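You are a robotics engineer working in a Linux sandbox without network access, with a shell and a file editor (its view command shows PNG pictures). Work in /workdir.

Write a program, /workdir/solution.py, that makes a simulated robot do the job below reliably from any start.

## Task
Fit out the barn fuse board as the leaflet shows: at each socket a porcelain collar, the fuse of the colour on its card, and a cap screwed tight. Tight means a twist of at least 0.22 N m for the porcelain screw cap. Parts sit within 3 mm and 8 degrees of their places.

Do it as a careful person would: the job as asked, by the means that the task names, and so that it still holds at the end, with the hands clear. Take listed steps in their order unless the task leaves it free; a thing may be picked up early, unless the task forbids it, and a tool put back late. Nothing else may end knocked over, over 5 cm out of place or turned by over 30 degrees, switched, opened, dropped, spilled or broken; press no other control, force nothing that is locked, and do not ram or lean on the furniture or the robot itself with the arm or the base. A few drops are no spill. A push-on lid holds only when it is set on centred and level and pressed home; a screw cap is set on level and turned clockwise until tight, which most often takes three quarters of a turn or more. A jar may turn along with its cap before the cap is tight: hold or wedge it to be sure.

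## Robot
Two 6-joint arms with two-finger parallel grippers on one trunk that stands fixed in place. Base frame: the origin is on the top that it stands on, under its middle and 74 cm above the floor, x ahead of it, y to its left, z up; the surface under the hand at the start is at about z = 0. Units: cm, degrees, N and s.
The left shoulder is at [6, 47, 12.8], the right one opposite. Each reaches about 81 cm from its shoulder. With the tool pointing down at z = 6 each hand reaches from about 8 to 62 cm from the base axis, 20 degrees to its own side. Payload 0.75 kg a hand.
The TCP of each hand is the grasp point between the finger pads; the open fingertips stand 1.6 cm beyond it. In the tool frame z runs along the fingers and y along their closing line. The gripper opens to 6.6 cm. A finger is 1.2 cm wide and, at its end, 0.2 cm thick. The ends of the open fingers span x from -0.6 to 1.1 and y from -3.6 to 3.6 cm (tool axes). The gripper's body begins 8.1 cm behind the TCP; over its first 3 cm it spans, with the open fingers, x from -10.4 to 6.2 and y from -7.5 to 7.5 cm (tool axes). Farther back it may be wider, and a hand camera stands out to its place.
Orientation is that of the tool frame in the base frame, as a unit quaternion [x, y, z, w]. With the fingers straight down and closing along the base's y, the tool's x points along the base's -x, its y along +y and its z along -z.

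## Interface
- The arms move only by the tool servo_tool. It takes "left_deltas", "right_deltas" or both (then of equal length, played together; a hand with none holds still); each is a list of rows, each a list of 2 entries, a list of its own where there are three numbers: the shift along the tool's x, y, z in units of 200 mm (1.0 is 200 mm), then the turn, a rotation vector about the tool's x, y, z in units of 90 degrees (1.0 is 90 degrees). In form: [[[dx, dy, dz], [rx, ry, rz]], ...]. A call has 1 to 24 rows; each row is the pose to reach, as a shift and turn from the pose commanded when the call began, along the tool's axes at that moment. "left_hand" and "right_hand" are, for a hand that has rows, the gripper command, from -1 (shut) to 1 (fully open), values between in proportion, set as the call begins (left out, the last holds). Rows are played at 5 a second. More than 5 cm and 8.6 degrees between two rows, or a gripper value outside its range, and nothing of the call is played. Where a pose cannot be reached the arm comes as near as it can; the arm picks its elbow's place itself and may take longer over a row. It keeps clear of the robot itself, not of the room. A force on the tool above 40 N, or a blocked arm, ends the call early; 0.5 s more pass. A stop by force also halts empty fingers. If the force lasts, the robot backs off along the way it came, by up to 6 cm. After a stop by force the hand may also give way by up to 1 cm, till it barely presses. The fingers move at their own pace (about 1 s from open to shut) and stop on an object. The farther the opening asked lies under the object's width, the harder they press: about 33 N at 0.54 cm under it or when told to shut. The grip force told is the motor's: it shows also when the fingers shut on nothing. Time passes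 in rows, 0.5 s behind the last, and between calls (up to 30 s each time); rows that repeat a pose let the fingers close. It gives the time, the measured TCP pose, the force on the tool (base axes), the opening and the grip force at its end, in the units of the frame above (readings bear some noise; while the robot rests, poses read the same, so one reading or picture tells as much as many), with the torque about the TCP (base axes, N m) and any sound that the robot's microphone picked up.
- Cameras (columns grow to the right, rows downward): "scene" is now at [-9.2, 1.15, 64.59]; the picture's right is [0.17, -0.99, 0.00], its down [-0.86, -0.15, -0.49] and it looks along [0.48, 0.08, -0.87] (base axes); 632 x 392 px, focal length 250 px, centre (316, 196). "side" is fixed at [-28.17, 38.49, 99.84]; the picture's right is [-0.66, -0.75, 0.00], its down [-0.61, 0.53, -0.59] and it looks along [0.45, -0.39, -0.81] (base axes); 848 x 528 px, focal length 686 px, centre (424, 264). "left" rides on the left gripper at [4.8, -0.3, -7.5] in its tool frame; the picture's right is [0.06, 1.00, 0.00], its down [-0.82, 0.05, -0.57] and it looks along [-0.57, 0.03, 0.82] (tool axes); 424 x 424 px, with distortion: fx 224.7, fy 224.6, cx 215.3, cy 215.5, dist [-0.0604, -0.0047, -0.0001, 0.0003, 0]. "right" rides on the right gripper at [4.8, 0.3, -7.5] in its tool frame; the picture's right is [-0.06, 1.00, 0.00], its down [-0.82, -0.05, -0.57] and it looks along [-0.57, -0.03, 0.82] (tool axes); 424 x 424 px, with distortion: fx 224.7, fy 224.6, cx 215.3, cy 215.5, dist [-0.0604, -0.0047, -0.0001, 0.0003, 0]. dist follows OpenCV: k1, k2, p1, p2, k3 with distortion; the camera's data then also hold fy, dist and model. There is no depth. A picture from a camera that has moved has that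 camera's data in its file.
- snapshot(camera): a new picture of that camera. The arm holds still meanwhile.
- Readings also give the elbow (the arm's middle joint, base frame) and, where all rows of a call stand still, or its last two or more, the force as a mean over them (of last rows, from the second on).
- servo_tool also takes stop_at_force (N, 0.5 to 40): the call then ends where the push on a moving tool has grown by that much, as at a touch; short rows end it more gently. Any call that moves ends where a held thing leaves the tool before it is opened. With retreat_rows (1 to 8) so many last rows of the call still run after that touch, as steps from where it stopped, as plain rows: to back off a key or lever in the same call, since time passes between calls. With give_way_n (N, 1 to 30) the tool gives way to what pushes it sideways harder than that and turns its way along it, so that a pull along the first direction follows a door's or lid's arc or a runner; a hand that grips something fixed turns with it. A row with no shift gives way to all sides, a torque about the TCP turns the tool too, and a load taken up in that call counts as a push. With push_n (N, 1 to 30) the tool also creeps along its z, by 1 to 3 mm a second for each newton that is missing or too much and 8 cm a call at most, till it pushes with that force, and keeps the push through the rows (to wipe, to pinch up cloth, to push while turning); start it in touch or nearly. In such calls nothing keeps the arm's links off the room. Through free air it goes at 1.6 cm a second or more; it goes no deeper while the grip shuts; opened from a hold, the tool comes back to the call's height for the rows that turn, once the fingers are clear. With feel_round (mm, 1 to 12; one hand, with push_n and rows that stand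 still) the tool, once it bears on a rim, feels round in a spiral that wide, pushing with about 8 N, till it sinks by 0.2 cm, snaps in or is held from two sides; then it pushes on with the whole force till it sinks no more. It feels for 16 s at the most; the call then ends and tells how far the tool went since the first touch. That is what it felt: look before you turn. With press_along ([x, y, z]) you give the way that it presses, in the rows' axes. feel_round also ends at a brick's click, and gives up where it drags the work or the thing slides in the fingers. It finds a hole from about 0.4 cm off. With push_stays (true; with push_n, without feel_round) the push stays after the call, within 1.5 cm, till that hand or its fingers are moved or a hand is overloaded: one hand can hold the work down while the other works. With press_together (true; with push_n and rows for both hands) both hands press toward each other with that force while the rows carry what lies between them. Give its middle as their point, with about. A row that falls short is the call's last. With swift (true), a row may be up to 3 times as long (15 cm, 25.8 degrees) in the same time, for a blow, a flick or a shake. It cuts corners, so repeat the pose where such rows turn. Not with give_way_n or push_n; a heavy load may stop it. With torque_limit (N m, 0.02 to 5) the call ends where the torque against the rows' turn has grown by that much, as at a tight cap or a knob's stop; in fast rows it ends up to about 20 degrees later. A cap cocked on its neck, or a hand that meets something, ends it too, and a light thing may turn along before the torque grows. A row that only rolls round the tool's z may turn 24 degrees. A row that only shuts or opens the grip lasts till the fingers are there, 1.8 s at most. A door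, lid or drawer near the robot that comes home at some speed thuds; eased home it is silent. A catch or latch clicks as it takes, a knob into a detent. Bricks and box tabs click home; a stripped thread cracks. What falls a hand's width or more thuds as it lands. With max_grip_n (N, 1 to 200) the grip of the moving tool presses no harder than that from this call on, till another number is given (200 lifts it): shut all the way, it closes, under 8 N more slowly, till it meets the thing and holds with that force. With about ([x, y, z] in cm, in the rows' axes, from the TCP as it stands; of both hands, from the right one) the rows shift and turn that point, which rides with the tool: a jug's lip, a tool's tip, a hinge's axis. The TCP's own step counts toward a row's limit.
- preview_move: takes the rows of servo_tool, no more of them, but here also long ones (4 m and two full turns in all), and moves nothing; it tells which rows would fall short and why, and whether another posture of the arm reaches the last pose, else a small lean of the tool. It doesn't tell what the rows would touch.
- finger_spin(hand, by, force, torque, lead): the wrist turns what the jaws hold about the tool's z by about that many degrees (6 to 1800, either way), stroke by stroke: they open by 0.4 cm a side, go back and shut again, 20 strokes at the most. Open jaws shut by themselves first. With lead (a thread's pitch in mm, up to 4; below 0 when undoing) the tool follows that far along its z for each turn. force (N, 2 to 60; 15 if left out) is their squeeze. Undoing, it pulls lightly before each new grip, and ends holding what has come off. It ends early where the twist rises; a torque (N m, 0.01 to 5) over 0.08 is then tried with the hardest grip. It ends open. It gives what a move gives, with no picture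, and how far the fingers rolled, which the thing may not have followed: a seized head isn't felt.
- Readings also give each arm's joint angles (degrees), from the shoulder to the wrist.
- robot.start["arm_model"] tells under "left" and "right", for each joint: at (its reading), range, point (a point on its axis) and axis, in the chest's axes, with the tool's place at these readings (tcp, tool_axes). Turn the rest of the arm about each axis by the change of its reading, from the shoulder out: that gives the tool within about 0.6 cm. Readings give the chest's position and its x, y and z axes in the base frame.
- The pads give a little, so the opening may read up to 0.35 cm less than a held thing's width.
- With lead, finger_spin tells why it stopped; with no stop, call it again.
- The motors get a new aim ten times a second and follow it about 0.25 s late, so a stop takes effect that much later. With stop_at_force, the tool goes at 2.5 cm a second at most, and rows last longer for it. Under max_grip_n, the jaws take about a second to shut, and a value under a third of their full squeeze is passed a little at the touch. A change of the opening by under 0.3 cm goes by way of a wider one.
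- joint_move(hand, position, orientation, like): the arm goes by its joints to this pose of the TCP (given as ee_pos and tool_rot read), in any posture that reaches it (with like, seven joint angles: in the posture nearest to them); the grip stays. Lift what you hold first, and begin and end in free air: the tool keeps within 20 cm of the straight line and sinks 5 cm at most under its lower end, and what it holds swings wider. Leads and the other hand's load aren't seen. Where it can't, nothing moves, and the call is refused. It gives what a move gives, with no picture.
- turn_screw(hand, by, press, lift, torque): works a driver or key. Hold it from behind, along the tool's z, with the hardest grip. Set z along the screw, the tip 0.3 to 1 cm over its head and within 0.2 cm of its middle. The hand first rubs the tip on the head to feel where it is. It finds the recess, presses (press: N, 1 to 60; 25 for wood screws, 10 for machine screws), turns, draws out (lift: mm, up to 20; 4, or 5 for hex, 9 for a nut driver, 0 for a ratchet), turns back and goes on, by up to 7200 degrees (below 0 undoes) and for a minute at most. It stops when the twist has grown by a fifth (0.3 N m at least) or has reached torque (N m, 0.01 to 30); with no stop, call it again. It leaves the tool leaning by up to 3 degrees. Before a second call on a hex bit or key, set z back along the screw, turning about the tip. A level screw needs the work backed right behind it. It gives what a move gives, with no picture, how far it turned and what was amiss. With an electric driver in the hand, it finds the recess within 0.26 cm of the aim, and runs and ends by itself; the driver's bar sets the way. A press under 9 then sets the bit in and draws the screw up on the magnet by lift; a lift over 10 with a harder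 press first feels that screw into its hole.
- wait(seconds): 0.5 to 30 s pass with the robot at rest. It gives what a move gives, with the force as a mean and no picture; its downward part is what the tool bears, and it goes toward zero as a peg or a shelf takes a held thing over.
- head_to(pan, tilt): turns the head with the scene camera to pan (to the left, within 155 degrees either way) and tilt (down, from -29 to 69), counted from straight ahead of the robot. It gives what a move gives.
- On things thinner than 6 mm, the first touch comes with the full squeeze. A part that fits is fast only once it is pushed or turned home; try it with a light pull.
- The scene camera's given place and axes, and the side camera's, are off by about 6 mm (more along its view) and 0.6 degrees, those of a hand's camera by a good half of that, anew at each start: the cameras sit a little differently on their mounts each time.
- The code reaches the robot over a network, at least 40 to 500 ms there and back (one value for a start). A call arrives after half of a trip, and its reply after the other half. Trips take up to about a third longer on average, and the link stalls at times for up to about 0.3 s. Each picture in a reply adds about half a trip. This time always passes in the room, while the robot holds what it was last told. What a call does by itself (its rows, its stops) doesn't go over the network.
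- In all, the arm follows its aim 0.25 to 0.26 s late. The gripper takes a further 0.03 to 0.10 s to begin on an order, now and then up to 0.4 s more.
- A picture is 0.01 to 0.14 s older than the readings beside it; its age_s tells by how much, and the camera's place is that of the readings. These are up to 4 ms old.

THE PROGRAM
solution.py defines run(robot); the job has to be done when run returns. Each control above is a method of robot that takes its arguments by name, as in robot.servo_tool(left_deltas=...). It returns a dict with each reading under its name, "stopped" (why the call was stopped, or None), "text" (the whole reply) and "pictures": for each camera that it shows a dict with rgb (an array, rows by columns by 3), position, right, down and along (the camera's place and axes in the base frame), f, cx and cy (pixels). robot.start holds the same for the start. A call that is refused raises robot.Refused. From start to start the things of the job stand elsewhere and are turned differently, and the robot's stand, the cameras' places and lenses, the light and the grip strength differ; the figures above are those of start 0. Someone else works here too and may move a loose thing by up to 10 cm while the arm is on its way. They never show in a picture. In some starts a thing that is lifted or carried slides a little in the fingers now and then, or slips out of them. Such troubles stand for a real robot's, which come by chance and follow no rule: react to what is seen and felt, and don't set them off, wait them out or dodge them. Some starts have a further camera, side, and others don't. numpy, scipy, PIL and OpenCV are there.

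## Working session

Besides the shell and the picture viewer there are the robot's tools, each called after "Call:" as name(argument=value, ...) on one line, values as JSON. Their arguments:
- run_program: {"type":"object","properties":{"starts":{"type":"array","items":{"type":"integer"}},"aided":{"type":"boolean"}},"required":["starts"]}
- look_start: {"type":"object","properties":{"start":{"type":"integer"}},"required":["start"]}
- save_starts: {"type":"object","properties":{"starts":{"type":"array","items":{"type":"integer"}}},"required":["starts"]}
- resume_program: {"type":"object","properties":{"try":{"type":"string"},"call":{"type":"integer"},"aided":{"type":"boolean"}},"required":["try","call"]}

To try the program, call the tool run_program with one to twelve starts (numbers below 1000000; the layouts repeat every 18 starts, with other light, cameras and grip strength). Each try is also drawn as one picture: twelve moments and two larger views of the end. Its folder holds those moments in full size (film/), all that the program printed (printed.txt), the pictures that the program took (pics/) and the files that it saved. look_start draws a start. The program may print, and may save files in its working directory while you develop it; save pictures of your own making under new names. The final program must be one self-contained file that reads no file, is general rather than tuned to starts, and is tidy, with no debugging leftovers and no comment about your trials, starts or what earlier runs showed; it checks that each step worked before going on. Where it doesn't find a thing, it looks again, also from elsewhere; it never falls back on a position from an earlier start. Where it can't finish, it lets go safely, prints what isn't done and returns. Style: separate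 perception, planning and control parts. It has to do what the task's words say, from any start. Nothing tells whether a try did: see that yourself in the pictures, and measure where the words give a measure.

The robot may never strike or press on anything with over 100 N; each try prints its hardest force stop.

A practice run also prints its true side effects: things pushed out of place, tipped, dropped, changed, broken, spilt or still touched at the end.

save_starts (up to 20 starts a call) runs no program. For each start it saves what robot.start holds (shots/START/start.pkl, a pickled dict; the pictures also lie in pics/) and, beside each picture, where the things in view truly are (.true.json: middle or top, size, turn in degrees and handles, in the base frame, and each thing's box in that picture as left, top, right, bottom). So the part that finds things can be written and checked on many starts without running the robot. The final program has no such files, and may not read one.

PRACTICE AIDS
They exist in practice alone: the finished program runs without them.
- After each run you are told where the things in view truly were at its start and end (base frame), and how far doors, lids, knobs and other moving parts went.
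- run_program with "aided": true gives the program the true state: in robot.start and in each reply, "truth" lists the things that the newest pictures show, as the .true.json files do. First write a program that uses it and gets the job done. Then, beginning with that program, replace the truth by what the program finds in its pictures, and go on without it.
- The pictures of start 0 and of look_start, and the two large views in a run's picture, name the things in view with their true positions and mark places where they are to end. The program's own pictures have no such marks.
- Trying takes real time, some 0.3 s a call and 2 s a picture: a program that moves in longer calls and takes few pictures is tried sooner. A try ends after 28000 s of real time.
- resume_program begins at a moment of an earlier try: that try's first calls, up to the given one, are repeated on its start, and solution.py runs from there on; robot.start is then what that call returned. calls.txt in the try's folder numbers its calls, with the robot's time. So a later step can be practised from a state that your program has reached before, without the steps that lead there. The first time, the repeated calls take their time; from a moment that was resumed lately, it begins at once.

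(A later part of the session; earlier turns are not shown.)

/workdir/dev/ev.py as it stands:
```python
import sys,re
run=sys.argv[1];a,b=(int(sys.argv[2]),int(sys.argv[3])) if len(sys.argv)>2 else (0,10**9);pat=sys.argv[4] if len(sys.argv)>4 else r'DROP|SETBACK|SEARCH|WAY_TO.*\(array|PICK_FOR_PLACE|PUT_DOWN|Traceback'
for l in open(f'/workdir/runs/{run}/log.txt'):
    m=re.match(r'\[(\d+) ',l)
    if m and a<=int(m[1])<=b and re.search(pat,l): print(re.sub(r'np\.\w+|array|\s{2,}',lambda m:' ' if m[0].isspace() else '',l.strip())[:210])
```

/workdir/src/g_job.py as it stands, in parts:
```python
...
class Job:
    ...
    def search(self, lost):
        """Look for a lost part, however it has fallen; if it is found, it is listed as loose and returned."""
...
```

```bash
cd /workdir/dev; for a in "19 229 242" "25 305 319" "26 401 413"; do set -- $a; echo "== $1"; python ev.py 019_start$1 $2 $3 'move|SEE_HELD|grip|PUT_DOWN|REPLY' | cut -c1-200; done; grep -h -A4 "PUT_DOWN" ../runs/01[56]_*/log.txt | grep "SEE_LOOSE\|PUT_DOWN" | cut -c1-120 | head -30
```

```text
== 19
[231 513s] move l 37.36 to [14.5 0. 8.5] err [-0.01 -0.06 -0.06] dq [-52.94 30.22 -48.71 -5.68 31.69 178.92] eq [-0.16 0.39 -0.71 0.31 0.41 -0.47]
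[232 513s] SEE_HELD True green fuse [3.66 0.03 3.87] [-48.7 -0.3] world [13.11 0.13 5.84] [-4.3 0. ] ([12.8, -0.2, 5.8], 2)
[233 515s] move l 2.89 to [14.9 -0. 5.8] err [-0.01 -0.01 0.23] dq [ 1.34 5.03 -1.24 -2.68 0.63 2.97] eq [-0.04 -0.35 0.09 0.07 -0.03 0.28]
[234 516s] move l 0.23 to [14.9 -0. 5.8] err [ 0.04 -0. 0.22] dq [ 0.04 0.35 -0.09 -0.07 0.03 -0.28] eq [ 0.01 -0.36 0.1 0.1 -0.07 -0.03]
[235 518s] move l 0.22 to [14.9 -0. 5.8] err [0.05 0. 0.18] dq [-0.01 0.36 -0.1 -0.1 0.07 0.03] eq [ 0.03 -0.32 0.09 0.14 -0.1 -0.04]
[236 519s] move l 0.18 to [14.9 -0. 5.8] err [ 0.01 0.04 -0.28] dq [-0.03 0.32 -0.09 -0.14 0.1 0.04] eq [ 0.02 0.47 -0.2 0.02 0.19 -0.03]
[237 520s] move l 0.21 to [14.9 -0. 5.3] err [-0.02 0.07 -0.18] dq [-0.02 -0.02 0.32 0.05 -0.56 0.46] eq [ 0.03 0.1 0.25 -0.03 -0.11 0.01]
[238 521s] move l 0.19 to [14.9 -0. 5.3] err [ 0.07 -0.09 0.06] dq [-0.03 -0.1 -0.25 0.03 0.11 -0.01] eq [ 0.06 0.11 -0.3 -0.15 0.07 -0.19]
[239 522s] move l 0.03 to [14.9 -0.1 5.4] err [0.01 0. 0.01] dq [ 0. -0.03 -0.01 -0.02 0.02 -0.03] eq [ 0. 0.02 -0.05 0.02 0.05 0.05]
[240 524s] grip 3.4000000000000004 -> 3.39 0.1
[241 525s] move l 2.60 to [14.9 -0.1 8. ] err [ 0.01 -0.01 -0.02] dq [ 0. -2.31 -0.9 -0.45 2.09 -2.46] eq [ 0.01 -0.11 0.19 0.01 -0.22 -0.19]
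[241 525s] PUT_DOWN [13.56 -0.11 0.23]
== 25
[305 627s] move l 4.60 to [ 7.6 15.1 6. ] err [ 0.15 0.1 -0.3 ] dq [ 0. -6.8 -1.94 -3. 6.3 6.74] eq [ 0.48 0.27 0.11 -0.4 -0.39 -0.62]
[306 627s] SEE_HELD False blue fuse [3.54 0.02 3.58] [-45.2 -0.4] world [ 9.96 15.5 5.06] [-55.6 -13.6] ([11.2, 15.3, 5.4], 89)
[308 639s] move l 22.14 to [23.4 -0.2 8.4] err [ 0.19 0.03 -0.36] dq [ 22.29 29.56 -49.43 8.43 18.53 -142.95] eq [ 0.3 0.21 0.16 -0.21 -0.5 -0.78]
[309 639s] SEE_HELD False blue fuse [3.54 0.02 3.58] [-45.2 -0.4] world [24.14 0.06 5.66] [0.1 0.6] ([24.3, 0.4, 5.1], 13)
[310 641s] move l 2.57 to [23.4 -0.2 5.6] err [ 0.02 -0.04 -0.12] dq [-0.25 2.44 0.98 0.48 -1.93 -2.06] eq [ 0.06 0.01 0.09 -0.1 -0.35 -0.54]
[311 642s] move l 0.12 to [23.4 -0.2 5.6] err [ 0.03 -0.05 -0. ] dq [-0.06 -0.01 -0.09 0.1 0.35 0.54] eq [ 0.04 0.04 -0.11 -0.02 -0.05 -0.15]
[312 643s] move l 0.48 to [23.4 -0.2 5.1] err [ 0.02 -0.11 0.33] dq [-0.04 0.41 0.27 0.09 -0.34 -0.33] eq [-0.08 -0.24 -0.07 0.37 0.07 0.19]
[313 644s] move l 0.35 to [23.4 -0.2 5.1] err [ 0.01 -0.11 0.32] dq [ 0.08 0.24 0.07 -0.37 -0.07 -0.19] eq [-0.11 -0.24 -0.01 0.45 0.03 0.2 ]
[314 645s] move l 0.34 to [23.4 -0.2 5.1] err [ 0.03 -0.11 0.32] dq [ 0.11 0.24 0.01 -0.45 -0.03 -0.2 ] eq [-0.11 -0.23 -0. 0.5 0.04 -0.09]
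[315 646s] move l 0.34 to [23.4 -0.2 5.1] err [ 0.03 -0.11 0.32] dq [ 0.11 0.23 0. -0.5 -0.04 0.09] eq [-0.09 -0.25 -0.01 0.45 0.02 -0.07]
[316 647s] move l 0.03 to [23.4 -0.3 5.5] err [ 0.01 -0.02 -0.03] dq [ 0. -0.03 -0.01 -0.01 0.02 0.03] eq [ 0.01 0.05 -0.04 0.02 -0.02 0.08]
[317 649s] grip 3.4000000000000004 -> 3.36 0.0
[318 650s] move l 2.60 to [23.2 -0.1 7.2] err [-0.13 0.19 -0.45] dq [ 0. -2.37 -1.01 -0.31 2.17 2.61] eq [ 0.14 0.11 0.23 -1.03 -0.18 -0.09]
[318 650s] PUT_DOWN [24.07 -0.15 0.44]
== 26
[401 823s] move l 4.60 to [10.2 24.5 6.6] err [ 0.06 0.1 -0.1 ] dq [ 0. -6.62 -2.29 -0.6 8.43 2.96] eq [ 0.07 0.15 0.17 0.06 -0.06 -0.34]
[402 823s] SEE_HELD True green fuse [ 3.35 -0.14 3.84] [-47.7 1.9] world [11.89 26.86 5.44] [-32.6 -46.9] ([11.6, 26.6, 5.6], 90)
[404 832s] move l 29.51 to [13.3 -4.5 8.3] err [0.17 0.05 0.04] dq [ 30.2 46.42 -74.25 -69.21 19.39 93.78] eq [ 0.15 0. -0.18 0.18 0.17 0.06]
[405 832s] SEE_HELD True green fuse [ 3.38 -0.15 3.9 ] [-48.8 2.5] world [12.22 -4.46 5.77] [-2.1 -0.7] ([12.3, -4.7, 5.9], 4)
[406 834s] move l 2.73 to [13.5 -4.5 5.5] err [-0.02 0.01 -0.1 ] dq [ 0.31 2.47 1.76 -1.32 -1.89 3.63] eq [-0.09 -0.38 0.59 0.47 -0.63 0.03]
[407 835s] move l 0.10 to [13.5 -4.5 5.5] err [-0.03 0.03 -0.15] dq [ 0.09 0.38 -0.59 -0.47 0.63 -0.03] eq [ 0.01 0.03 0.29 -0.05 -0.18 0.1 ]
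[408 836s] move l 0.15 to [13.5 -4.5 5.5] err [ 0.01 -0.01 -0.06] dq [-0.01 -0.03 -0.29 0.05 0.18 -0.1 ] eq [ 0.02 0.07 0.01 -0.03 -0.04 -0.19]
[409 837s] move l 0.42 to [13.5 -4.5 5. ] err [0.01 0.03 0.02] dq [-0.02 0.35 0.13 0.12 -0.3 0.63] eq [ 0.02 -0.15 0.22 0.06 -0.1 0.36]
[410 838s] move l 0.03 to [13.6 -4.4 5.1] err [ 0. 0.01 -0.07] dq [ 0. -0.03 -0.01 -0.02 0.02 -0.03] eq [ 0. 0.07 -0.01 0.03 -0.01 0.04]
[411 840s] grip 3.4000000000000004 -> 3.43 0.1
[412 841s] move l 2.60 to [13.6 -4.4 7.5] err [0.03 0.03 0.37] dq [ 0. -2.11 -1. -0.53 1.92 -2.5 ] eq [ 0.03 -0.49 0.14 0.04 0.06 0.22]
[412 841s] PUT_DOWN [12.01 -4.49 0.11]
```

```bash
cd /workdir; grep -n -A22 "    def fit(self" keep/src_v1/g_job.py; grep -h "PICK_FOR_SOCKET" runs/01[56]_*/log.txt | awk '{print $4,$5,$6,$7,$8}' | grep -c .; python - <<'E'
import re,glob
for f in sorted(glob.glob('/workdir/runs/01[56]_*/log.txt')):
    L=open(f).read().split('\n');o=[]
    for i,l in enumerate(L):
        if 'STEP pick' in l:
            m=re.search(r"PICK_FOR_SOCKET (.*) \('(\w)\w+', (?:np.float64\()?([\d.]+)\)?, (\d+)",L[i+1])
            if m and float(m[3])>4: o.append(f'{m[1][-4:]}:{m[2]}{m[3]}/{m[4]}')
    print(f[-15:-8],*o)
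E
```

```text
310:    def fit(self, kind, socket):
311-        """Bring a part to its socket, by way of a spot on the bench if no hand can do it in one go."""
312-        parts = [part for part in self.bench.loose if part.sort == self.bench.sort_for(kind, socket)]
313-        if not parts:
314-            raise Setback(f"no {kind} for this socket was found")
315-        stances = [self.planner.pick_for_socket(part, socket) for part in parts]
316-        cost, part = min(((stance.cost if stance else np.inf, part) for stance, part in zip(stances, parts)),
317-                         key=lambda entry: entry[0])
318-        relay = self.planner.relay(part, socket) if cost > 7 else None
319-        if relay and relay[0].cost + 3 < cost:
320-            spot = relay[1]
321-            arm = self.pick(part, lambda: self.planner.pick_for_spot(part, spot))
322-            part = self.put_down(arm, [spot])
323-        self.insert(self.pick(part, lambda: self.planner.pick_for_socket(part, socket)), socket)
324-
325-    def tighten(self, socket):
326-        """Screw a cap down stroke by stroke, until it takes the twist and is seen to be home."""
327-        plan, cap = self.planner.screwing(socket), self.bench.fitted[socket]["cap"]
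328-        arm, opening = self.arms[plan.side], 2 * RADIUS["cap"] + 1.5
329-        self.travel(arm, self.planner.on_cap(plan, cap, hover_rise("cap") - 0.5), opening)
330-        arm.settle(self.calibration.tool(arm.side, self.planner.on_cap(plan, cap, 2.2)), UP, 0.25, 0.3, 3)
331-        for _ in range(3 + int(5 * 2 * np.pi / (plan.last - plan.first))):
332-            seen = self.see_fitted(arm.view(), cap, socket)
446
start26
start27
start28 llar:l8.9/22
start29 llar:l4.5/30 fuse:l5.0/30
start30
start31
start32 llar:r6.1/30 fuse:l6.6/37
start33
start35 llar:l4.4/30 cap:r4.6/30
start36
start37 llar:l4.4/30 fuse:r5.9/30
start38
```

```bash
cd /workdir; ls; ls src dev keep; wc -l src/*.py; cat solution.py | head -20
```

```text
dev
keep
pics
runs
shots
solution.py
src
start0
v
dev:
D.pkl
D2.pkl
__pycache__
board_ba.py
board_cal.py
build.py
cal2.py
dl.py
drops.pkl
e0.py
e1.py
e2.py
e3.py
e4.py
e5.py
e6.py
ed.py
ev.py
fing.py
fk.py
harness.py
heldcollars.pkl
jl.py
mont.py
mounts.pkl
moved.py
ovs.py
p1.py
p2.py
p3.py
p4.py
p5.py
p6.py
parts_cal.py
prog.py
scenes.pkl
scenes.py
stats.py
stub.py
t_bias.py
t_bias2.py
t_bias3.py
t_edge.py
t_fall.py
t_fall2.py
t_flip.py
t_fp.py
t_mc.py
t_near.py
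t_pic.py
t_pic2.py
t_plan.py
t_route.py
t_sag.py
t_scene.py
t_seat.py
t_seat2.py
t_seat3.py
t_stray.py
t_stray2.py
t_stray3.py
t_track.py
t_use.py
t_wide.py
vis.py
xl.py

keep:
src_v1
v1.py

src:
a_geometry.py
b_shapes.py
c_perception.py
d_calibration.py
e_planning.py
f_control.py
g_job.py
  138 src/a_geometry.py
  176 src/b_shapes.py
  616 src/c_perception.py
   99 src/d_calibration.py
  290 src/e_planning.py
  149 src/f_control.py
  487 src/g_job.py
 1955 total
"""development only: the whole job, with parts let fall on purpose"""
import sys; sys.path.insert(0,'/workdir/dev')
import prog as P, harness as H, numpy as np
CHANCE={'collar':.5,'fuse':.8,'cap':.8}
def run(robot):
    rng=np.random.default_rng(int(robot.start['pictures']['scene']['rgb'].sum()));H.MAXSB=30
    travel=P.Job.travel;complete=P.Job.complete;S={'key':None,'drop':False}
    def comp(s,kind,socket):
        if S['key']!=(kind,socket): S.update(key=(kind,socket),drop=rng.random()<CHANCE[kind])
        return complete(s,kind,socket)
    def trav(s,arm,q,opening=None):
        if arm.held and S['drop'] and q is not None:
            S['drop']=False;arm.anchor()
            way=P.spaced_out(arm.side,[arm.q.copy()]+s.planner.route(arm.side,arm.q,q,arm.opening,arm.held),2.5,5.5*P.DEG)
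            k=int(rng.integers(2,len(way)))
            arm.follow(way[1:max(2,k-3)],learn=False)
            at=arm.held.moved(arm.tool).middle
            arm.send([arm.command_for(x) for x in way[max(2,k-3):k]+[way[k]]*3],**arm.fingers(min(6.6,arm.opening+1.2)))
            H.log('DROP',str(arm.held),k,len(way),at.round(1));arm.sent,arm.sent_is_known=arm.q.copy(),False
            raise P.Setback('dropped on purpose')
```

```bash
cd /workdir; cat src/a_geometry.py src/b_shapes.py
```

```text
"""Fit out the barn fuse board: a collar, a fuse and a tight cap at each socket.

Lengths are in cm and angles in radians. Poses are 4 x 4 matrices, in the base
frame unless said otherwise. The file has these parts: geometry, the robot's and
the things' shapes, perception, calibration, planning, control and the job.
"""
import contextlib
import itertools
from collections import Counter, namedtuple

import cv2
import numpy as np
from scipy.spatial.transform import Rotation

DEG = np.pi / 180
UP = np.array([0.0, 0.0, 1.0])


class Setback(Exception):
    """A step did not work out; it may be tried again."""


# ------------------------------------------------------------------ geometry

def rot(vector):
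    return cv2.Rodrigues(np.asarray(vector, float))[0]


def rot_y(angle):
    c, s = np.cos(angle), np.sin(angle)
    return np.array([[c, 0, s], [0, 1, 0], [-s, 0, c]])


def rot_z(angle):
    c, s = np.cos(angle), np.sin(angle)
    return np.array([[c, -s, 0], [s, c, 0], [0, 0, 1]])


def rot_vector(matrix):
    return Rotation.from_matrix(matrix).as_rotvec()


def pose(position=(0, 0, 0), turn=np.eye(3)):
    place = np.eye(4)
    place[:3, :3], place[:3, 3] = turn, position
    return place


def inverse(place):
    return pose(-place[:3, :3].T @ place[:3, 3], place[:3, :3].T)


def carry(place, points):
    return np.asarray(points) @ place[:3, :3].T + place[:3, 3]


def shifted(place, offset):
    return pose(place[:3, 3] + offset, place[:3, :3])


def nudged(place, step, pivot):
    """The pose turned by step[3:] about the pivot and shifted by step[:3]."""
    turn = rot(step[3:])
    return pose(pivot + turn @ (place[:3, 3] - pivot) + step[:3], turn @ place[:3, :3])


def step_between(start, end, pivot):
    """The step that nudges start into end."""
    motion = end @ inverse(start)
    return np.r_[carry(motion, pivot) - pivot, rot_vector(motion[:3, :3])]


def unit(vectors):
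    vectors = np.asarray(vectors, float)
    return vectors / (np.linalg.norm(vectors, axis=-1, keepdims=True) + 1e-12)


def angle_between(a, b):
    return np.arctan2(np.linalg.norm(np.cross(a, b)), np.dot(a, b))


def turn_onto(a, b):
    """The smallest rotation that takes direction a to direction b."""
    return rot(unit(np.cross(a, b)) * angle_between(a, b))


def spun_like(place, other):
    """The pose of a round thing, spun about its axis so that it is as near to the other as can be."""
    return pose(place[:3, 3], turn_onto(other[:3, 2], place[:3, 2]) @ other[:3, :3])


def wrapped(angle):
    return (angle + np.pi) % (2 * np.pi) - np.pi


def span(reach, step):
    count = int(round(reach / step))
    return np.arange(-count, count + 1) * step


def grid(*axes):
    return np.stack(np.meshgrid(*axes, indexing="ij"), -1).reshape(-1, len(axes)).astype(float)


def outside_by(excess):
    return np.linalg.norm(np.maximum(excess, 0), axis=-1) + np.minimum(excess.max(-1), 0)


class Box:
    def __init__(self, place, low, high):
        self.half = (np.array(high) - low) / 2
        self.place = place @ pose((np.array(high) + low) / 2)
        self.back = inverse(self.place)

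    def distance(self, points):
        return outside_by(np.abs(carry(self.back, points)) - self.half)


class Drum:
    """A cylinder, or a tube, along the z axis of its pose."""

    def __init__(self, place, radius, bottom, top, bore=-1e3):
        self.radius, self.bore, self.half = radius, bore, (top - bottom) / 2
        self.place = place @ pose((0, 0, (top + bottom) / 2))
        self.back = inverse(self.place)

    def distance(self, points):
        local = carry(self.back, points)
        out = np.hypot(local[..., 0], local[..., 1])
        radial = np.maximum(out - self.radius, self.bore - out)
        return outside_by(np.stack([radial, np.abs(local[..., 2]) - self.half], -1))


def distance_to(solids, points):
    nearest = np.full(np.shape(points)[:-1], 1e3)
    for solid in solids:
        nearest = np.minimum(nearest, solid.distance(points))
    return nearest


# --------------------------------------------------------- the robot's shape

SIDES = ("left", "right")
SHOULDER = {"left": np.array([6, 47, 12.8]), "right": np.array([6, -47, 12.8])}
JOINT_SIGNS = {"left": np.array([-1, 1, 1, -1, 1, -1]), "right": np.ones(6)}
UPPER_ARM, FOREARM, HAND = np.array([5.955, 0, 30.0]), 30.0, 19.98
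JOINT_LOW = np.array([-172, -100, 17, -171, 8, -171]) * DEG
JOINT_HIGH = np.array([172, 68, 172, 171, 122, 171]) * DEG
FULL_OPENING = 6.6

Chain = namedtuple("Chain", "tool elbow wrist axes pivots")


def chain(side, q):
    """Forward kinematics: tool pose, elbow, wrist, and the six joint axes with a point on each."""
    waist = rot_z(q[0])
    fore = waist @ rot_y(q[1] + q[2])
    rolled = fore @ rot_z(q[3])
    tool = rolled @ rot_y(q[4]) @ rot_z(q[5])
    elbow = SHOULDER[side] + waist @ rot_y(q[1]) @ UPPER_ARM
    wrist = elbow + FOREARM * fore[:, 2]
    axes = np.array([UP, waist[:, 1], waist[:, 1], fore[:, 2], rolled[:, 1], tool[:, 2]])
    pivots = np.array([SHOULDER[side], SHOULDER[side], elbow, wrist, wrist, wrist])
    return Chain(pose(wrist + HAND * tool[:, 2], tool), elbow, wrist, axes, pivots)


def joint_loads(side, q):
    """The torque of the arm's own weight about each joint, in link weights times metres."""
    links = chain(side, q)
    middles = np.array([SHOULDER[side] + links.elbow, links.elbow + links.wrist, links.wrist + links.tool[:3, 3]]) / 2
    carried = np.array([[1, 0.8, 1], [1, 0.8, 1], [0, 0.8, 1], [0, 0, 1], [0, 0, 1], [0, 0, 1]])
    levers = (carried[:, :, None] * (middles - links.pivots[:, None])).sum(1)
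    return (links.axes * np.cross(levers, -UP)).sum(1) / 100


def joints_for(side, tool):
    """Inverse kinematics, elbow up; None where the arm cannot stretch that far."""
    reach = tool[:3, 3] - HAND * tool[:3, 2] - SHOULDER[side]
    upper, length = np.linalg.norm(UPPER_ARM), np.linalg.norm(reach)
    cosine = (length ** 2 - upper ** 2 - FOREARM ** 2) / (2 * upper * FOREARM)
    if abs(cosine) >= 1:
        return None
    bend, offset = np.arccos(cosine), np.arctan2(UPPER_ARM[0], UPPER_ARM[2])
    waist = np.arctan2(reach[1], reach[0])
    shoulder = (np.arccos(reach[2] / length) - offset
                - np.arctan2(FOREARM * np.sin(bend), upper + FOREARM * cosine))
    hand = (rot_z(waist) @ rot_y(shoulder + bend + offset)).T @ tool[:3, :3]
    return np.array([waist, shoulder, bend + offset, np.arctan2(hand[1, 2], hand[0, 2]),
                     np.arccos(np.clip(hand[2, 2], -1, 1)), np.arctan2(hand[2, 1], -hand[2, 0])])


def pointing_down(heading=0.0, pitch=0.0):
    """Tool orientation: the camera looks towards heading, the fingers lean that way by pitch."""
    return rot_z(heading) @ rot_y(np.pi - pitch)


def hand_balls(opening):
    """Balls (x, y, z, radius) in the tool frame that cover the hand."""
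    finger = [(x, 0.15, 1.3, 0.3) for x in (-0.2, 0.3, 0.8)]
    finger += [(x, 0.3, 0.6, 0.5) for x in (-0.1, 0.7)]
    finger += [(0.2, 0.6, -0.5, 1.0), (0.1, 1.1, -2.2, 1.6), (0, 1.6, -4.4, 2.3), (0, 1.8, -6.5, 2.5)]
    balls = [(x, sign * (opening / 2 + y), z, r) for x, y, z, r in finger for sign in (1, -1)]
    balls += [(x, y, -9.6, 1.5) for x in (-4, 0, 4.7) for y in (-6, -3, 0, 3, 6)]
    balls += [(-7.6, y, z, 3.0) for y in (-1.5, 1.5) for z in (-11, -15)]
    balls += [(4.8, 0, -8.3, 1.8), (-9.2, 0, -9.3, 1.3), (0, 0, -13, 5.0), (0, 0, -18, 4.5)]
    return np.array(balls)


def robot_solids():
    """The camera mast and the two arm stands."""
    solids = [Drum(pose(), 5.2, 0, 9), Drum(pose((0, 0, 4), rot_y(-14 * DEG)), 3.0, 0, 70)]
    for side in SIDES:
        stand = pose(SHOULDER[side] * [1, 1, 0])
        solids += [Drum(stand, 11, 0, 2), Drum(stand, 6.5, 0, 16), Box(stand, (-22, -6, 0), (0, 6, 7))]
    return solids


# -------------------------------------------------------- the things' shapes

# Parts are round about their z axis and stand on their origin.
KINDS = ("collar", "fuse", "cap")
RADIUS = {"collar": 2.35, "fuse": 1.1, "cap": 1.75}
HEIGHT = {"collar": 1.1, "fuse": 5.0, "cap": 3.5}
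COLLAR_BORE = 1.67
HUES = {"green": 135, "blue": 222, "red": 0, "yellow": 48}

# The board's origin lies on the bench under the middle of its row of sockets; the cards are on its -x side.
SOCKETS = range(4)
SOCKET_Y = (1.5 - np.arange(4)) * 7.38
CARD_X, CARD_Y, CARD_HALF = -5.18, (10.865, 3.49, -3.49, -10.865), (1.61, 3.11)
PATCH_Y, PATCH_HALF = 1.86, (1.337, 0.985)
BASE_X, BASE_HALF_Y = (-2.985, 2.9), 2.73
PLATE_TOP, BASE_TOP, NECK_TOP = 1.7, 4.015, 5.23
NECK_RADIUS, NECK_BORE = 1.585, 1.467
RIM = {"collar": NECK_TOP, "fuse": NECK_TOP, "cap": 7.2}    # height of a part's foot where it can first touch
SEAT = {"collar": 4.17, "fuse": 2.15, "cap": 5.28}          # and where it comes to rest
CAP_HOME, THREAD_PITCH = 4.2, 0.365                         # a tight cap's foot

LEAFLET_WIDTH, LEAFLET_LENGTH, LEAFLET_LEAN = 42.0, 29.7, 26 * DEG
BLOCK_HALF, BLOCK_TOP = (2.4, 11.2), 2.2
BENCH_FRONT = -16.0                                         # from the robot
BENCH_BACK, BENCH_HALF_WIDTH = 43.0, 65.0                   # from the board
PERCH_LEVELS = (PLATE_TOP, BLOCK_TOP, SEAT["collar"], CAP_HOME + HEIGHT["cap"])     # on which a fallen part may lie


def resting_poses(kind, spot, step):
    """How a part can rest on the bench over a spot: upright, a fuse or cap lying every way, and a cap upside down."""
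    ways = [(HEIGHT[kind] / 2, np.eye(3))]
    if kind != "collar":
        ways += [(RADIUS[kind], rot_z(heading) @ rot_y(90 * DEG)) for heading in np.arange(step / 2, 2 * np.pi, step)]
    if kind == "cap":
        ways += [(HEIGHT[kind] / 2, rot_y(np.pi))]
    return [pose((*spot, height), turn) @ pose(-UP * HEIGHT[kind] / 2) for height, turn in ways]


class Part:
    def __init__(self, kind, place, colour=None):
        self.kind, self.place, self.colour = kind, place, colour

    def __str__(self):
        return f"{self.colour} {self.kind}" if self.colour else self.kind

    @property
    def sort(self):
        """Parts of one sort can stand in for each other."""
        return self.colour or self.kind

    @property
    def middle(self):
        return carry(self.place, UP * HEIGHT[self.kind] / 2)

    @property
    def axis(self):
        return self.place[:3, 2]

    @property
    def stands(self):
        """Whether it is upright on the bench."""
        return self.axis[2] > 0.99 and self.place[2, 3] < 0.6

    @property
    def width(self):
        """Its size along y; in a tool's frame, the width between the fingers."""
        return HEIGHT[self.kind] if abs(self.axis[1]) > 0.7 else 2 * RADIUS[self.kind]

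    def moved(self, motion):
        return Part(self.kind, motion @ self.place, self.colour)

    def solid(self):
        bore = {"bore": COLLAR_BORE} if self.kind == "collar" else {}
        return Drum(self.place, RADIUS[self.kind], 0, HEIGHT[self.kind], **bore)


def board_solids(board, sockets):
    solids = [Box(board, (-7.8, -16.3, 0), (5.0, 16.3, PLATE_TOP))]
    for index in sockets:
        socket = board @ pose((0, SOCKET_Y[index], 0))
        solids.append(Box(socket, (BASE_X[0], -BASE_HALF_Y, 0), (BASE_X[1], BASE_HALF_Y, BASE_TOP)))
        solids.append(Drum(socket, NECK_RADIUS, BASE_TOP, NECK_TOP, NECK_BORE))
    return solids


def leaflet_solid(foot):
    """The leaflet leans back from the middle of its front edge."""
    return Box(foot @ pose(turn=rot_y(LEAFLET_LEAN)), (0, -LEAFLET_WIDTH / 2, 0),
               (18, LEAFLET_WIDTH / 2, LEAFLET_LENGTH))


def wall_solid(board):
    return Box(board, (BENCH_BACK - 1, -200, 0), (BENCH_BACK + 30, 200, 150))


def block_solid(place):
    return Box(place, (-BLOCK_HALF[0], -BLOCK_HALF[1], 0), (*BLOCK_HALF, BLOCK_TOP))
```

```bash
cd /workdir; cat src/e_planning.py
```

```text
# ------------------------------------------------------------------ planning

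TIP = 1.6                                                   # fingertips beyond the TCP
TIP_HEIGHT = {"collar": 0.2, "fuse": 3.4, "cap": 1.85}      # how far down an upright part the fingertips reach
GRIP_TOP = {"collar": 1.1, "fuse": 4.6, "cap": 3.5}
GRIP_MIDDLE = {"collar": 0.55, "fuse": 2.6, "cap": 2.15}
PITCHES = np.array([0, 12, 22, 30, 37]) * DEG               # of the fingers from a part's axis, to set it on a socket
FALLEN_PITCHES = np.array([52, 60, 90, 105, -60, -85, -128, 180]) * DEG     # and to take or right a fallen part
HEADINGS = np.arange(-11, 13) * 15 * DEG
LEANS = [pose(turn=rot_y(lean * DEG)) for lean in (0, 1.5, -1.5, 3, -3, 4.5, -4.5)]    # of a part on its way in
RELAY_COST = 3.0                                            # of setting a part down on the way
HEMMED_COST = 25.0                                          # of a grip for which the fingers barely have room

Stance = namedtuple("Stance", "cost side tool opening")
Screwing = namedtuple("Screwing", "side axis first last")
NO_STANCE = Stance(np.inf, None, None, None)


def grip_on(kind, pitch):
    """The tool's pose in the frame of the part that it holds."""
    half = (GRIP_TOP[kind] - TIP_HEIGHT[kind]) / 2
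    turn = pointing_down(0, pitch)
    if abs(pitch) > 65 * DEG:
        return pose(UP * GRIP_MIDDLE[kind] - turn @ (0.3, 0, TIP - half), turn)
    height = TIP_HEIGHT[kind] + half * np.cos(pitch) + 0.6 * abs(np.sin(pitch))
    return pose(UP * height - turn @ (0.0 if kind == "cap" else 0.2, 0, TIP - half), turn)


def socket_grips(kind):
    return [grip_on(kind, pitch) for pitch in PITCHES]


def relay_grips(part):
    """The grips in which a part may be carried to another spot; for a fallen one also steep ones, and by its ends."""
    if part.stands or part.kind == "collar":
        return socket_grips(part.kind)
    by_ends = [pose(UP * HEIGHT[part.kind] / 2, rot((side * 90 * DEG, 0, 0))) @ pose((-0.3, 0, -1.0)) for side in (1, -1)]
    return [grip_on(part.kind, pitch) for pitch in (*PITCHES, *FALLEN_PITCHES)] + by_ends


def hover_rise(kind, axis=UP):
    """How far above its grip the hand looks at a part."""
    return HEIGHT[kind] - TIP_HEIGHT[kind] + 1.8 if axis[2] > 0.95 else 4.6


def opening_for(kind, grip, play=2.1):
    """The fingers' opening on their way to a grip."""
    return min(FULL_OPENING, Part(kind, inverse(grip)).width + play)


def lean_cost(tool):
    return (angle_between(tool[:3, 2], -UP) / (22.6 * DEG)) ** 2


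def cheapest(stances):
    return stances[0] if stances else NO_STANCE


class Planner:
    def __init__(self, bench, calibration):
        self.bench, self.calibration = bench, calibration
        self.shunned = []       # tool poses that have led to a setback

    def clearance(self, side, path, opening, solids, held=None):
        """For each row of joint readings, the smallest gap between the arm and the solids or the bench."""
        balls = hand_balls(opening)
        if held is not None:
            balls = np.vstack([balls, part_balls(held)])
        above_bench = np.r_[balls[:, 2] < 0, np.ones(3, bool)] if held is None else True
        centres = []
        for q in path:
            links = chain(side, q + self.calibration.offsets(side, q))
            forearm = links.wrist + np.outer((0.25, 0.5, 0.75), links.elbow - links.wrist)
            centres.append(np.vstack([carry(links.tool, balls[:, :3]), forearm]))
        centres, radii = np.array(centres), np.r_[balls[:, 3], 4, 4, 4]
        gaps = np.minimum(distance_to(solids, centres), np.where(above_bench, centres[..., 2], 1e3))
        return (gaps - radii).min(1)

    def stances(self, side, tools, rise, opening, solids, facing=None, least_gap=0.25):
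        """Those of the tool poses that the arm can come down to from rise above, cheapest first."""
        found = []
        for tool in tools:
            path = [self.calibration.joints(side, shifted(tool, UP * z)) for z in (0.2, rise / 2, rise)]
            if all(q is not None for q in path) and np.abs(path[0] - path[-1]).max() < 45 * DEG:
                found.append((tool, path))
        if not found:
            return []
        gaps = self.clearance(side, [q for _, path in found for q in path], opening, solids).reshape(-1, 3).min(1)
        stances = []
        for (tool, path), gap in zip(found, gaps):
            q = path[-1] / DEG
            cost = 2 * max(0, 1.8 - gap) ** 2 + 0.2 * max(0, 38 - q[2]) + 0.05 * max(0, 30 - q[4])
            cost += (q[3] / 70) ** 2 + (q[5] / 130) ** 4 + 0.05 * max(0, q[2] - 145) + lean_cost(tool)
            cost += 3 * sum(np.linalg.norm((tool - other)[:2, 3]) < 2.5 and np.linalg.norm((tool - other)[:3, :3]) < 0.5
                            for other in self.shunned)
            if facing is not None:
                cost += 0.6 * (angle_between(tool[:3, 1], facing) / (60 * DEG)) ** 2
            if gap > least_gap:
                stances.append(Stance(cost, side, tool, opening))
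        return sorted(stances, key=lambda stance: stance.cost)

    def resting_stances(self, side, grip, part, place):
        """Stances in which the hand has the part in this grip while it rests at the place.

        To take a part that is hemmed in, the fingers open less and may brush what is beside it.
        """
        steepest = np.arctan2(-place[2, 1], -place[2, 0]) - np.arctan2(grip[1, 2], grip[0, 2])
        tools = [place @ pose(turn=rot_z(steepest + heading)) @ grip for heading in HEADINGS]
        tools = [tool for tool in tools if tool[2, 2] < -0.4 and abs(tool[2, 1]) < 0.3]
        rise, solids = hover_rise(part.kind, place[:3, 2]), self.bench.solids(but_part=part)
        stances = self.stances(side, tools, rise, opening_for(part.kind, grip), solids)
        if stances or place is not part.place:
            return stances
        stances = self.stances(side, tools, rise, opening_for(part.kind, grip, 0.7), solids, least_gap=-0.4)
        return [stance._replace(cost=stance.cost + HEMMED_COST) for stance in stances]

    def socket_stances(self, side, grip, part, socket):
        kind, seat = part.kind, self.bench.socket(socket, SEAT[part.kind])
        tools = [seat @ pose(turn=rot_z(heading)) @ grip for heading in HEADINGS]
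        rise = max(RIM[kind] - SEAT[kind] + 1.2, hover_rise(kind) - 0.8)
        return self.stances(side, tools, rise, 2 * RADIUS[kind] + 1.2, self.bench.solids(part, socket), seat[:3, 1])

    def best_pick(self, part, grips, onward, goal):
        """The cheapest way to pick the part in a grip in which onward gives a stance at the goal as well."""
        best = NO_STANCE
        for grip, side in itertools.product(grips, SIDES):
            if not part.stands or 2 * lean_cost(grip) < best.cost:
                pick = cheapest(self.resting_stances(side, grip, part, part.place))
                cost = pick.cost + cheapest(onward(side, grip, part, goal)).cost if pick.cost < best.cost else np.inf
                best = pick._replace(cost=cost) if cost < best.cost else best
        return best

    def pick_for_socket(self, part, socket):
        return self.best_pick(part, socket_grips(part.kind), self.socket_stances, socket)

    def pick_for_place(self, part, place):
        return self.best_pick(part, relay_grips(part), self.resting_stances, place)

    def facing(self, side, held, socket):
        """The upright orientation in which the held part is best brought to the socket, or None."""
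        for lean in LEANS:
            for stance in self.socket_stances(side, lean @ inverse(held.place), held, socket):
                return stance.tool @ held.place @ inverse(lean)
        return None

    def tool_for(self, side, held, place):
        """The tool's pose that puts the held part at the place, leaning it if the arm falls short."""
        tools = [place @ lean @ inverse(held.place) for lean in LEANS]
        return next((tool for tool in tools if self.calibration.joints(side, tool) is not None), tools[0])

    def screwing(self, socket):
        """The arm, its tool's axis on the cap, and the wrist angles between which it has room to turn."""
        cap, solids = self.bench.socket(socket, SEAT["cap"]), self.bench.solids(but_socket=socket)
        sides = sorted(SIDES, key=lambda side: np.linalg.norm(cap[:2, 3] - SHOULDER[side][:2]))
        for lean, side in itertools.product(np.arange(0, 8, 1.5) * DEG, sides):
            x, y, _ = cap[:3, 3] - SHOULDER[side]
            tool = pose(carry(cap, grip_on("cap", 0)[:3, 3]), pointing_down(np.arctan2(y, x), lean))
            path = [self.calibration.joints(side, shifted(tool, UP * z)) for z in (-1.2, 0, hover_rise("cap"))]
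            if all(q is not None for q in path):
                rolls = span(165 * DEG, 15 * DEG)
                gaps = self.clearance(side, [np.r_[path[0][:5], roll] for roll in rolls], 2 * RADIUS["cap"] + 2, solids)
                runs = [list(run) for clear, run in itertools.groupby(zip(rolls, gaps > 0.2), lambda x: x[1]) if clear]
                longest = max(runs, key=len, default=[])
                if len(longest) > 4:
                    return Screwing(side, tool[:3, 2], longest[0][0], longest[-1][0])
        raise Setback("neither hand can turn the cap")

    def on_cap(self, plan, cap, rise):
        """Joint readings with the wrist's axis through the cap, at the start of a stroke."""
        turn = turn_onto(-UP, plan.axis) @ pointing_down()
        tool = pose(cap.middle + UP * (grip_on("cap", 0)[2, 3] - HEIGHT["cap"] / 2 + rise), turn)
        q = joints_for(plan.side, tool)
        if q is None:
            raise Setback(f"the {plan.side} arm cannot reach the cap")
        return np.r_[(q - self.calibration.offsets(plan.side, q))[:5], plan.first]

    def free_spots(self, part, cost, most):
        """Spots on the bench with room for the part and the fingers, cheapest first and well apart."""
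        spots, found = grid(np.arange(6, 56, 1.5), span(40, 1.5)), []
        room = distance_to(self.bench.solids(but_part=part), np.c_[spots, np.ones(len(spots))])
        costs = np.where(room > 4.2, cost(spots) + 2 * np.maximum(0, 7 - room), np.inf)
        while len(found) < most and np.isfinite(costs.min()):
            found.append(spots[costs.argmin()])
            costs[np.linalg.norm(spots - found[-1], axis=1) < 4] = np.inf
        return found

    def places_near(self, part, point):
        """Free places for a part near a point, the upright ones first."""
        spots = self.free_spots(part, lambda spots: np.linalg.norm(spots - point[:2], axis=1), 25)
        return list(itertools.chain(*zip(*(resting_poses(part.kind, spot, 45 * DEG) for spot in spots))))

    def relay_places(self, part):
        """Places that both hands get to; for a fallen part also ones in easy reach of one hand, and lying too."""
        def ranges(spots):
            return np.array([np.linalg.norm(spots - SHOULDER[side][:2], axis=1) for side in SIDES])

        def effort(spots):
            return np.abs(ranges(spots).min(0) - 36) + 0.3 * np.linalg.norm(spots - part.middle[:2], axis=1)

        shared = self.free_spots(part, lambda spots: ranges(spots).max(0), 4)
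        if part.stands:
            return [pose((*spot, 0)) for spot in shared]
        return [place for spot in shared + self.free_spots(part, effort, 3)
                for place in resting_poses(part.kind, spot, 45 * DEG)]

    def way_to_socket(self, part, socket):
        """The cost of bringing the part to the socket, and where it is first set down (None if nowhere)."""
        direct = self.pick_for_socket(part, socket).cost
        places = self.relay_places(part) if direct > 7 else []
        if not places:
            return direct, None
        grips = list(itertools.product(relay_grips(part), SIDES))
        holds = np.array([[cheapest(self.resting_stances(side, grip, part, place)).cost for grip, side in grips]
                          for place in [part.place, *places]])
        ends = [cheapest(self.socket_stances(side, grip, part, socket)).cost
                for grip, side in itertools.product(socket_grips(part.kind), SIDES)]
        moves = (holds[:, None] + holds).min(2) + RELAY_COST
        to_go = (holds[:, :len(ends)] + ends).min(1)
        for _ in range(3):
            to_go = np.minimum(to_go, (moves + to_go).min(1))
        by_way_of = (moves[0] + to_go)[1:]
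        return (by_way_of.min(), places[by_way_of.argmin()]) if by_way_of.min() < direct else (direct, None)

    def lookout(self, side, point, turn, distance):
        """Joint readings at which the hand's camera has the point before the fingers at that range, or None."""
        eye = point - turn @ rot_y(-17 * DEG) @ UP * distance
        q = self.drawn_in(side, pose(eye - turn @ self.calibration.mounts[side][:3, 3], turn))
        return q if q is not None and self.clearance(side, [q], FULL_OPENING, self.bench.solids())[0] > 2.5 else None

    def drawn_in(self, side, tool):
        """Joint readings for the pose, drawn in towards the shoulder as far as that needs, or None."""
        inward = unit((SHOULDER[side] - tool[:3, 3]) * (1, 1, 0))
        tries = (self.calibration.joints(side, shifted(tool, inward * draw)) for draw in range(12))
        return next((q for q in tries if q is not None), None)

    def raised(self, side, q, height):
        tool = self.calibration.tool(side, q)
        high = self.drawn_in(side, shifted(tool, UP * (height - tool[2, 3]))) if height > tool[2, 3] else None
        return q if high is None else high

    def route(self, side, start, goal, opening, held=None):
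        """Joint waypoints from start to goal over all that is in the way."""
        solids = self.bench.solids()
        end_gaps = self.clearance(side, [start, goal], opening, solids, held)
        ends = np.array([self.calibration.tool(side, q)[:3, 3] for q in (start, goal)])
        far = np.linalg.norm(ends[0, :2] - ends[1, :2]) > 4
        lowest = (HEIGHT["fuse"] + (6.5 if held else 3.5)) * far
        heights = [lowest] + [max(lowest, *ends[:, 2]) + rise for rise in (0, 2, 4, 7, 11, 16)]
        best = None
        for fold, height in sorted(itertools.product((0, 15, 35), heights), key=lambda way: 0.45 * way[0] + way[1]):
            way = [start, self.raised(side, start, height), self.raised(side, goal, height), goal]
            if fold:
                way.insert(2, (way[1] + way[2]) / 2 + np.array([0, -1, 0.8, 0, 0.2, 0]) * fold * DEG)
            path = spaced_out(side, way, 1.0, 5 * DEG)
            tools = np.array([self.calibration.tool(side, q)[:3, 3] for q in path])
            wanted = np.min([gap + np.linalg.norm((tools - end) * (0.35, 0.35, 0.08), axis=1) - 0.3
                             for gap, end in zip(end_gaps, ends)] + [np.full(len(path), 2.2)], 0)
            spare = (self.clearance(side, path, opening, solids, held) - wanted).min()
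            if spare > 0:
                return way[1:]
            if best is None or spare > best[0] + 0.15:
                best = spare, way[1:]
        if best[0] < -1.2:
            raise Setback("no clear way for the arm")
        return best[1]


def part_balls(part):
    """Balls that cover a part's rims."""
    angles = np.arange(8) * np.pi / 4
    rims = [arc(UP * z, RADIUS[part.kind] - 0.4, angles, UP).points for z in (0.4, HEIGHT[part.kind] - 0.4)]
    return np.c_[carry(part.place, np.concatenate(rims)), np.full(16, 0.45)]


def spaced_out(side, waypoints, stride, turn):
    """Joint rows along the waypoints, from the first on, at most stride and turn apart."""
    rows = [waypoints[0]]
    for start, end in zip(waypoints, waypoints[1:]):
        if start is end:
            continue
        fractions = np.linspace(0, 1, 7)
        tools = [chain(side, start + (end - start) * fraction).tool for fraction in fractions]
        steps = np.array([step_between(a, b, a[:3, 3]) for a, b in zip(tools, tools[1:])])
        effort = max(np.linalg.norm(steps[:, :3], axis=1).max() * 6 / stride,
                     np.linalg.norm(steps[:, 3:], axis=1).max() * 6 / turn, np.abs(end - start).max() / (1.5 * turn))
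        count = max(1, int(np.ceil(effort)))
        rows += [start + (end - start) * k / count for k in range(1, count + 1)]
    return rows
```

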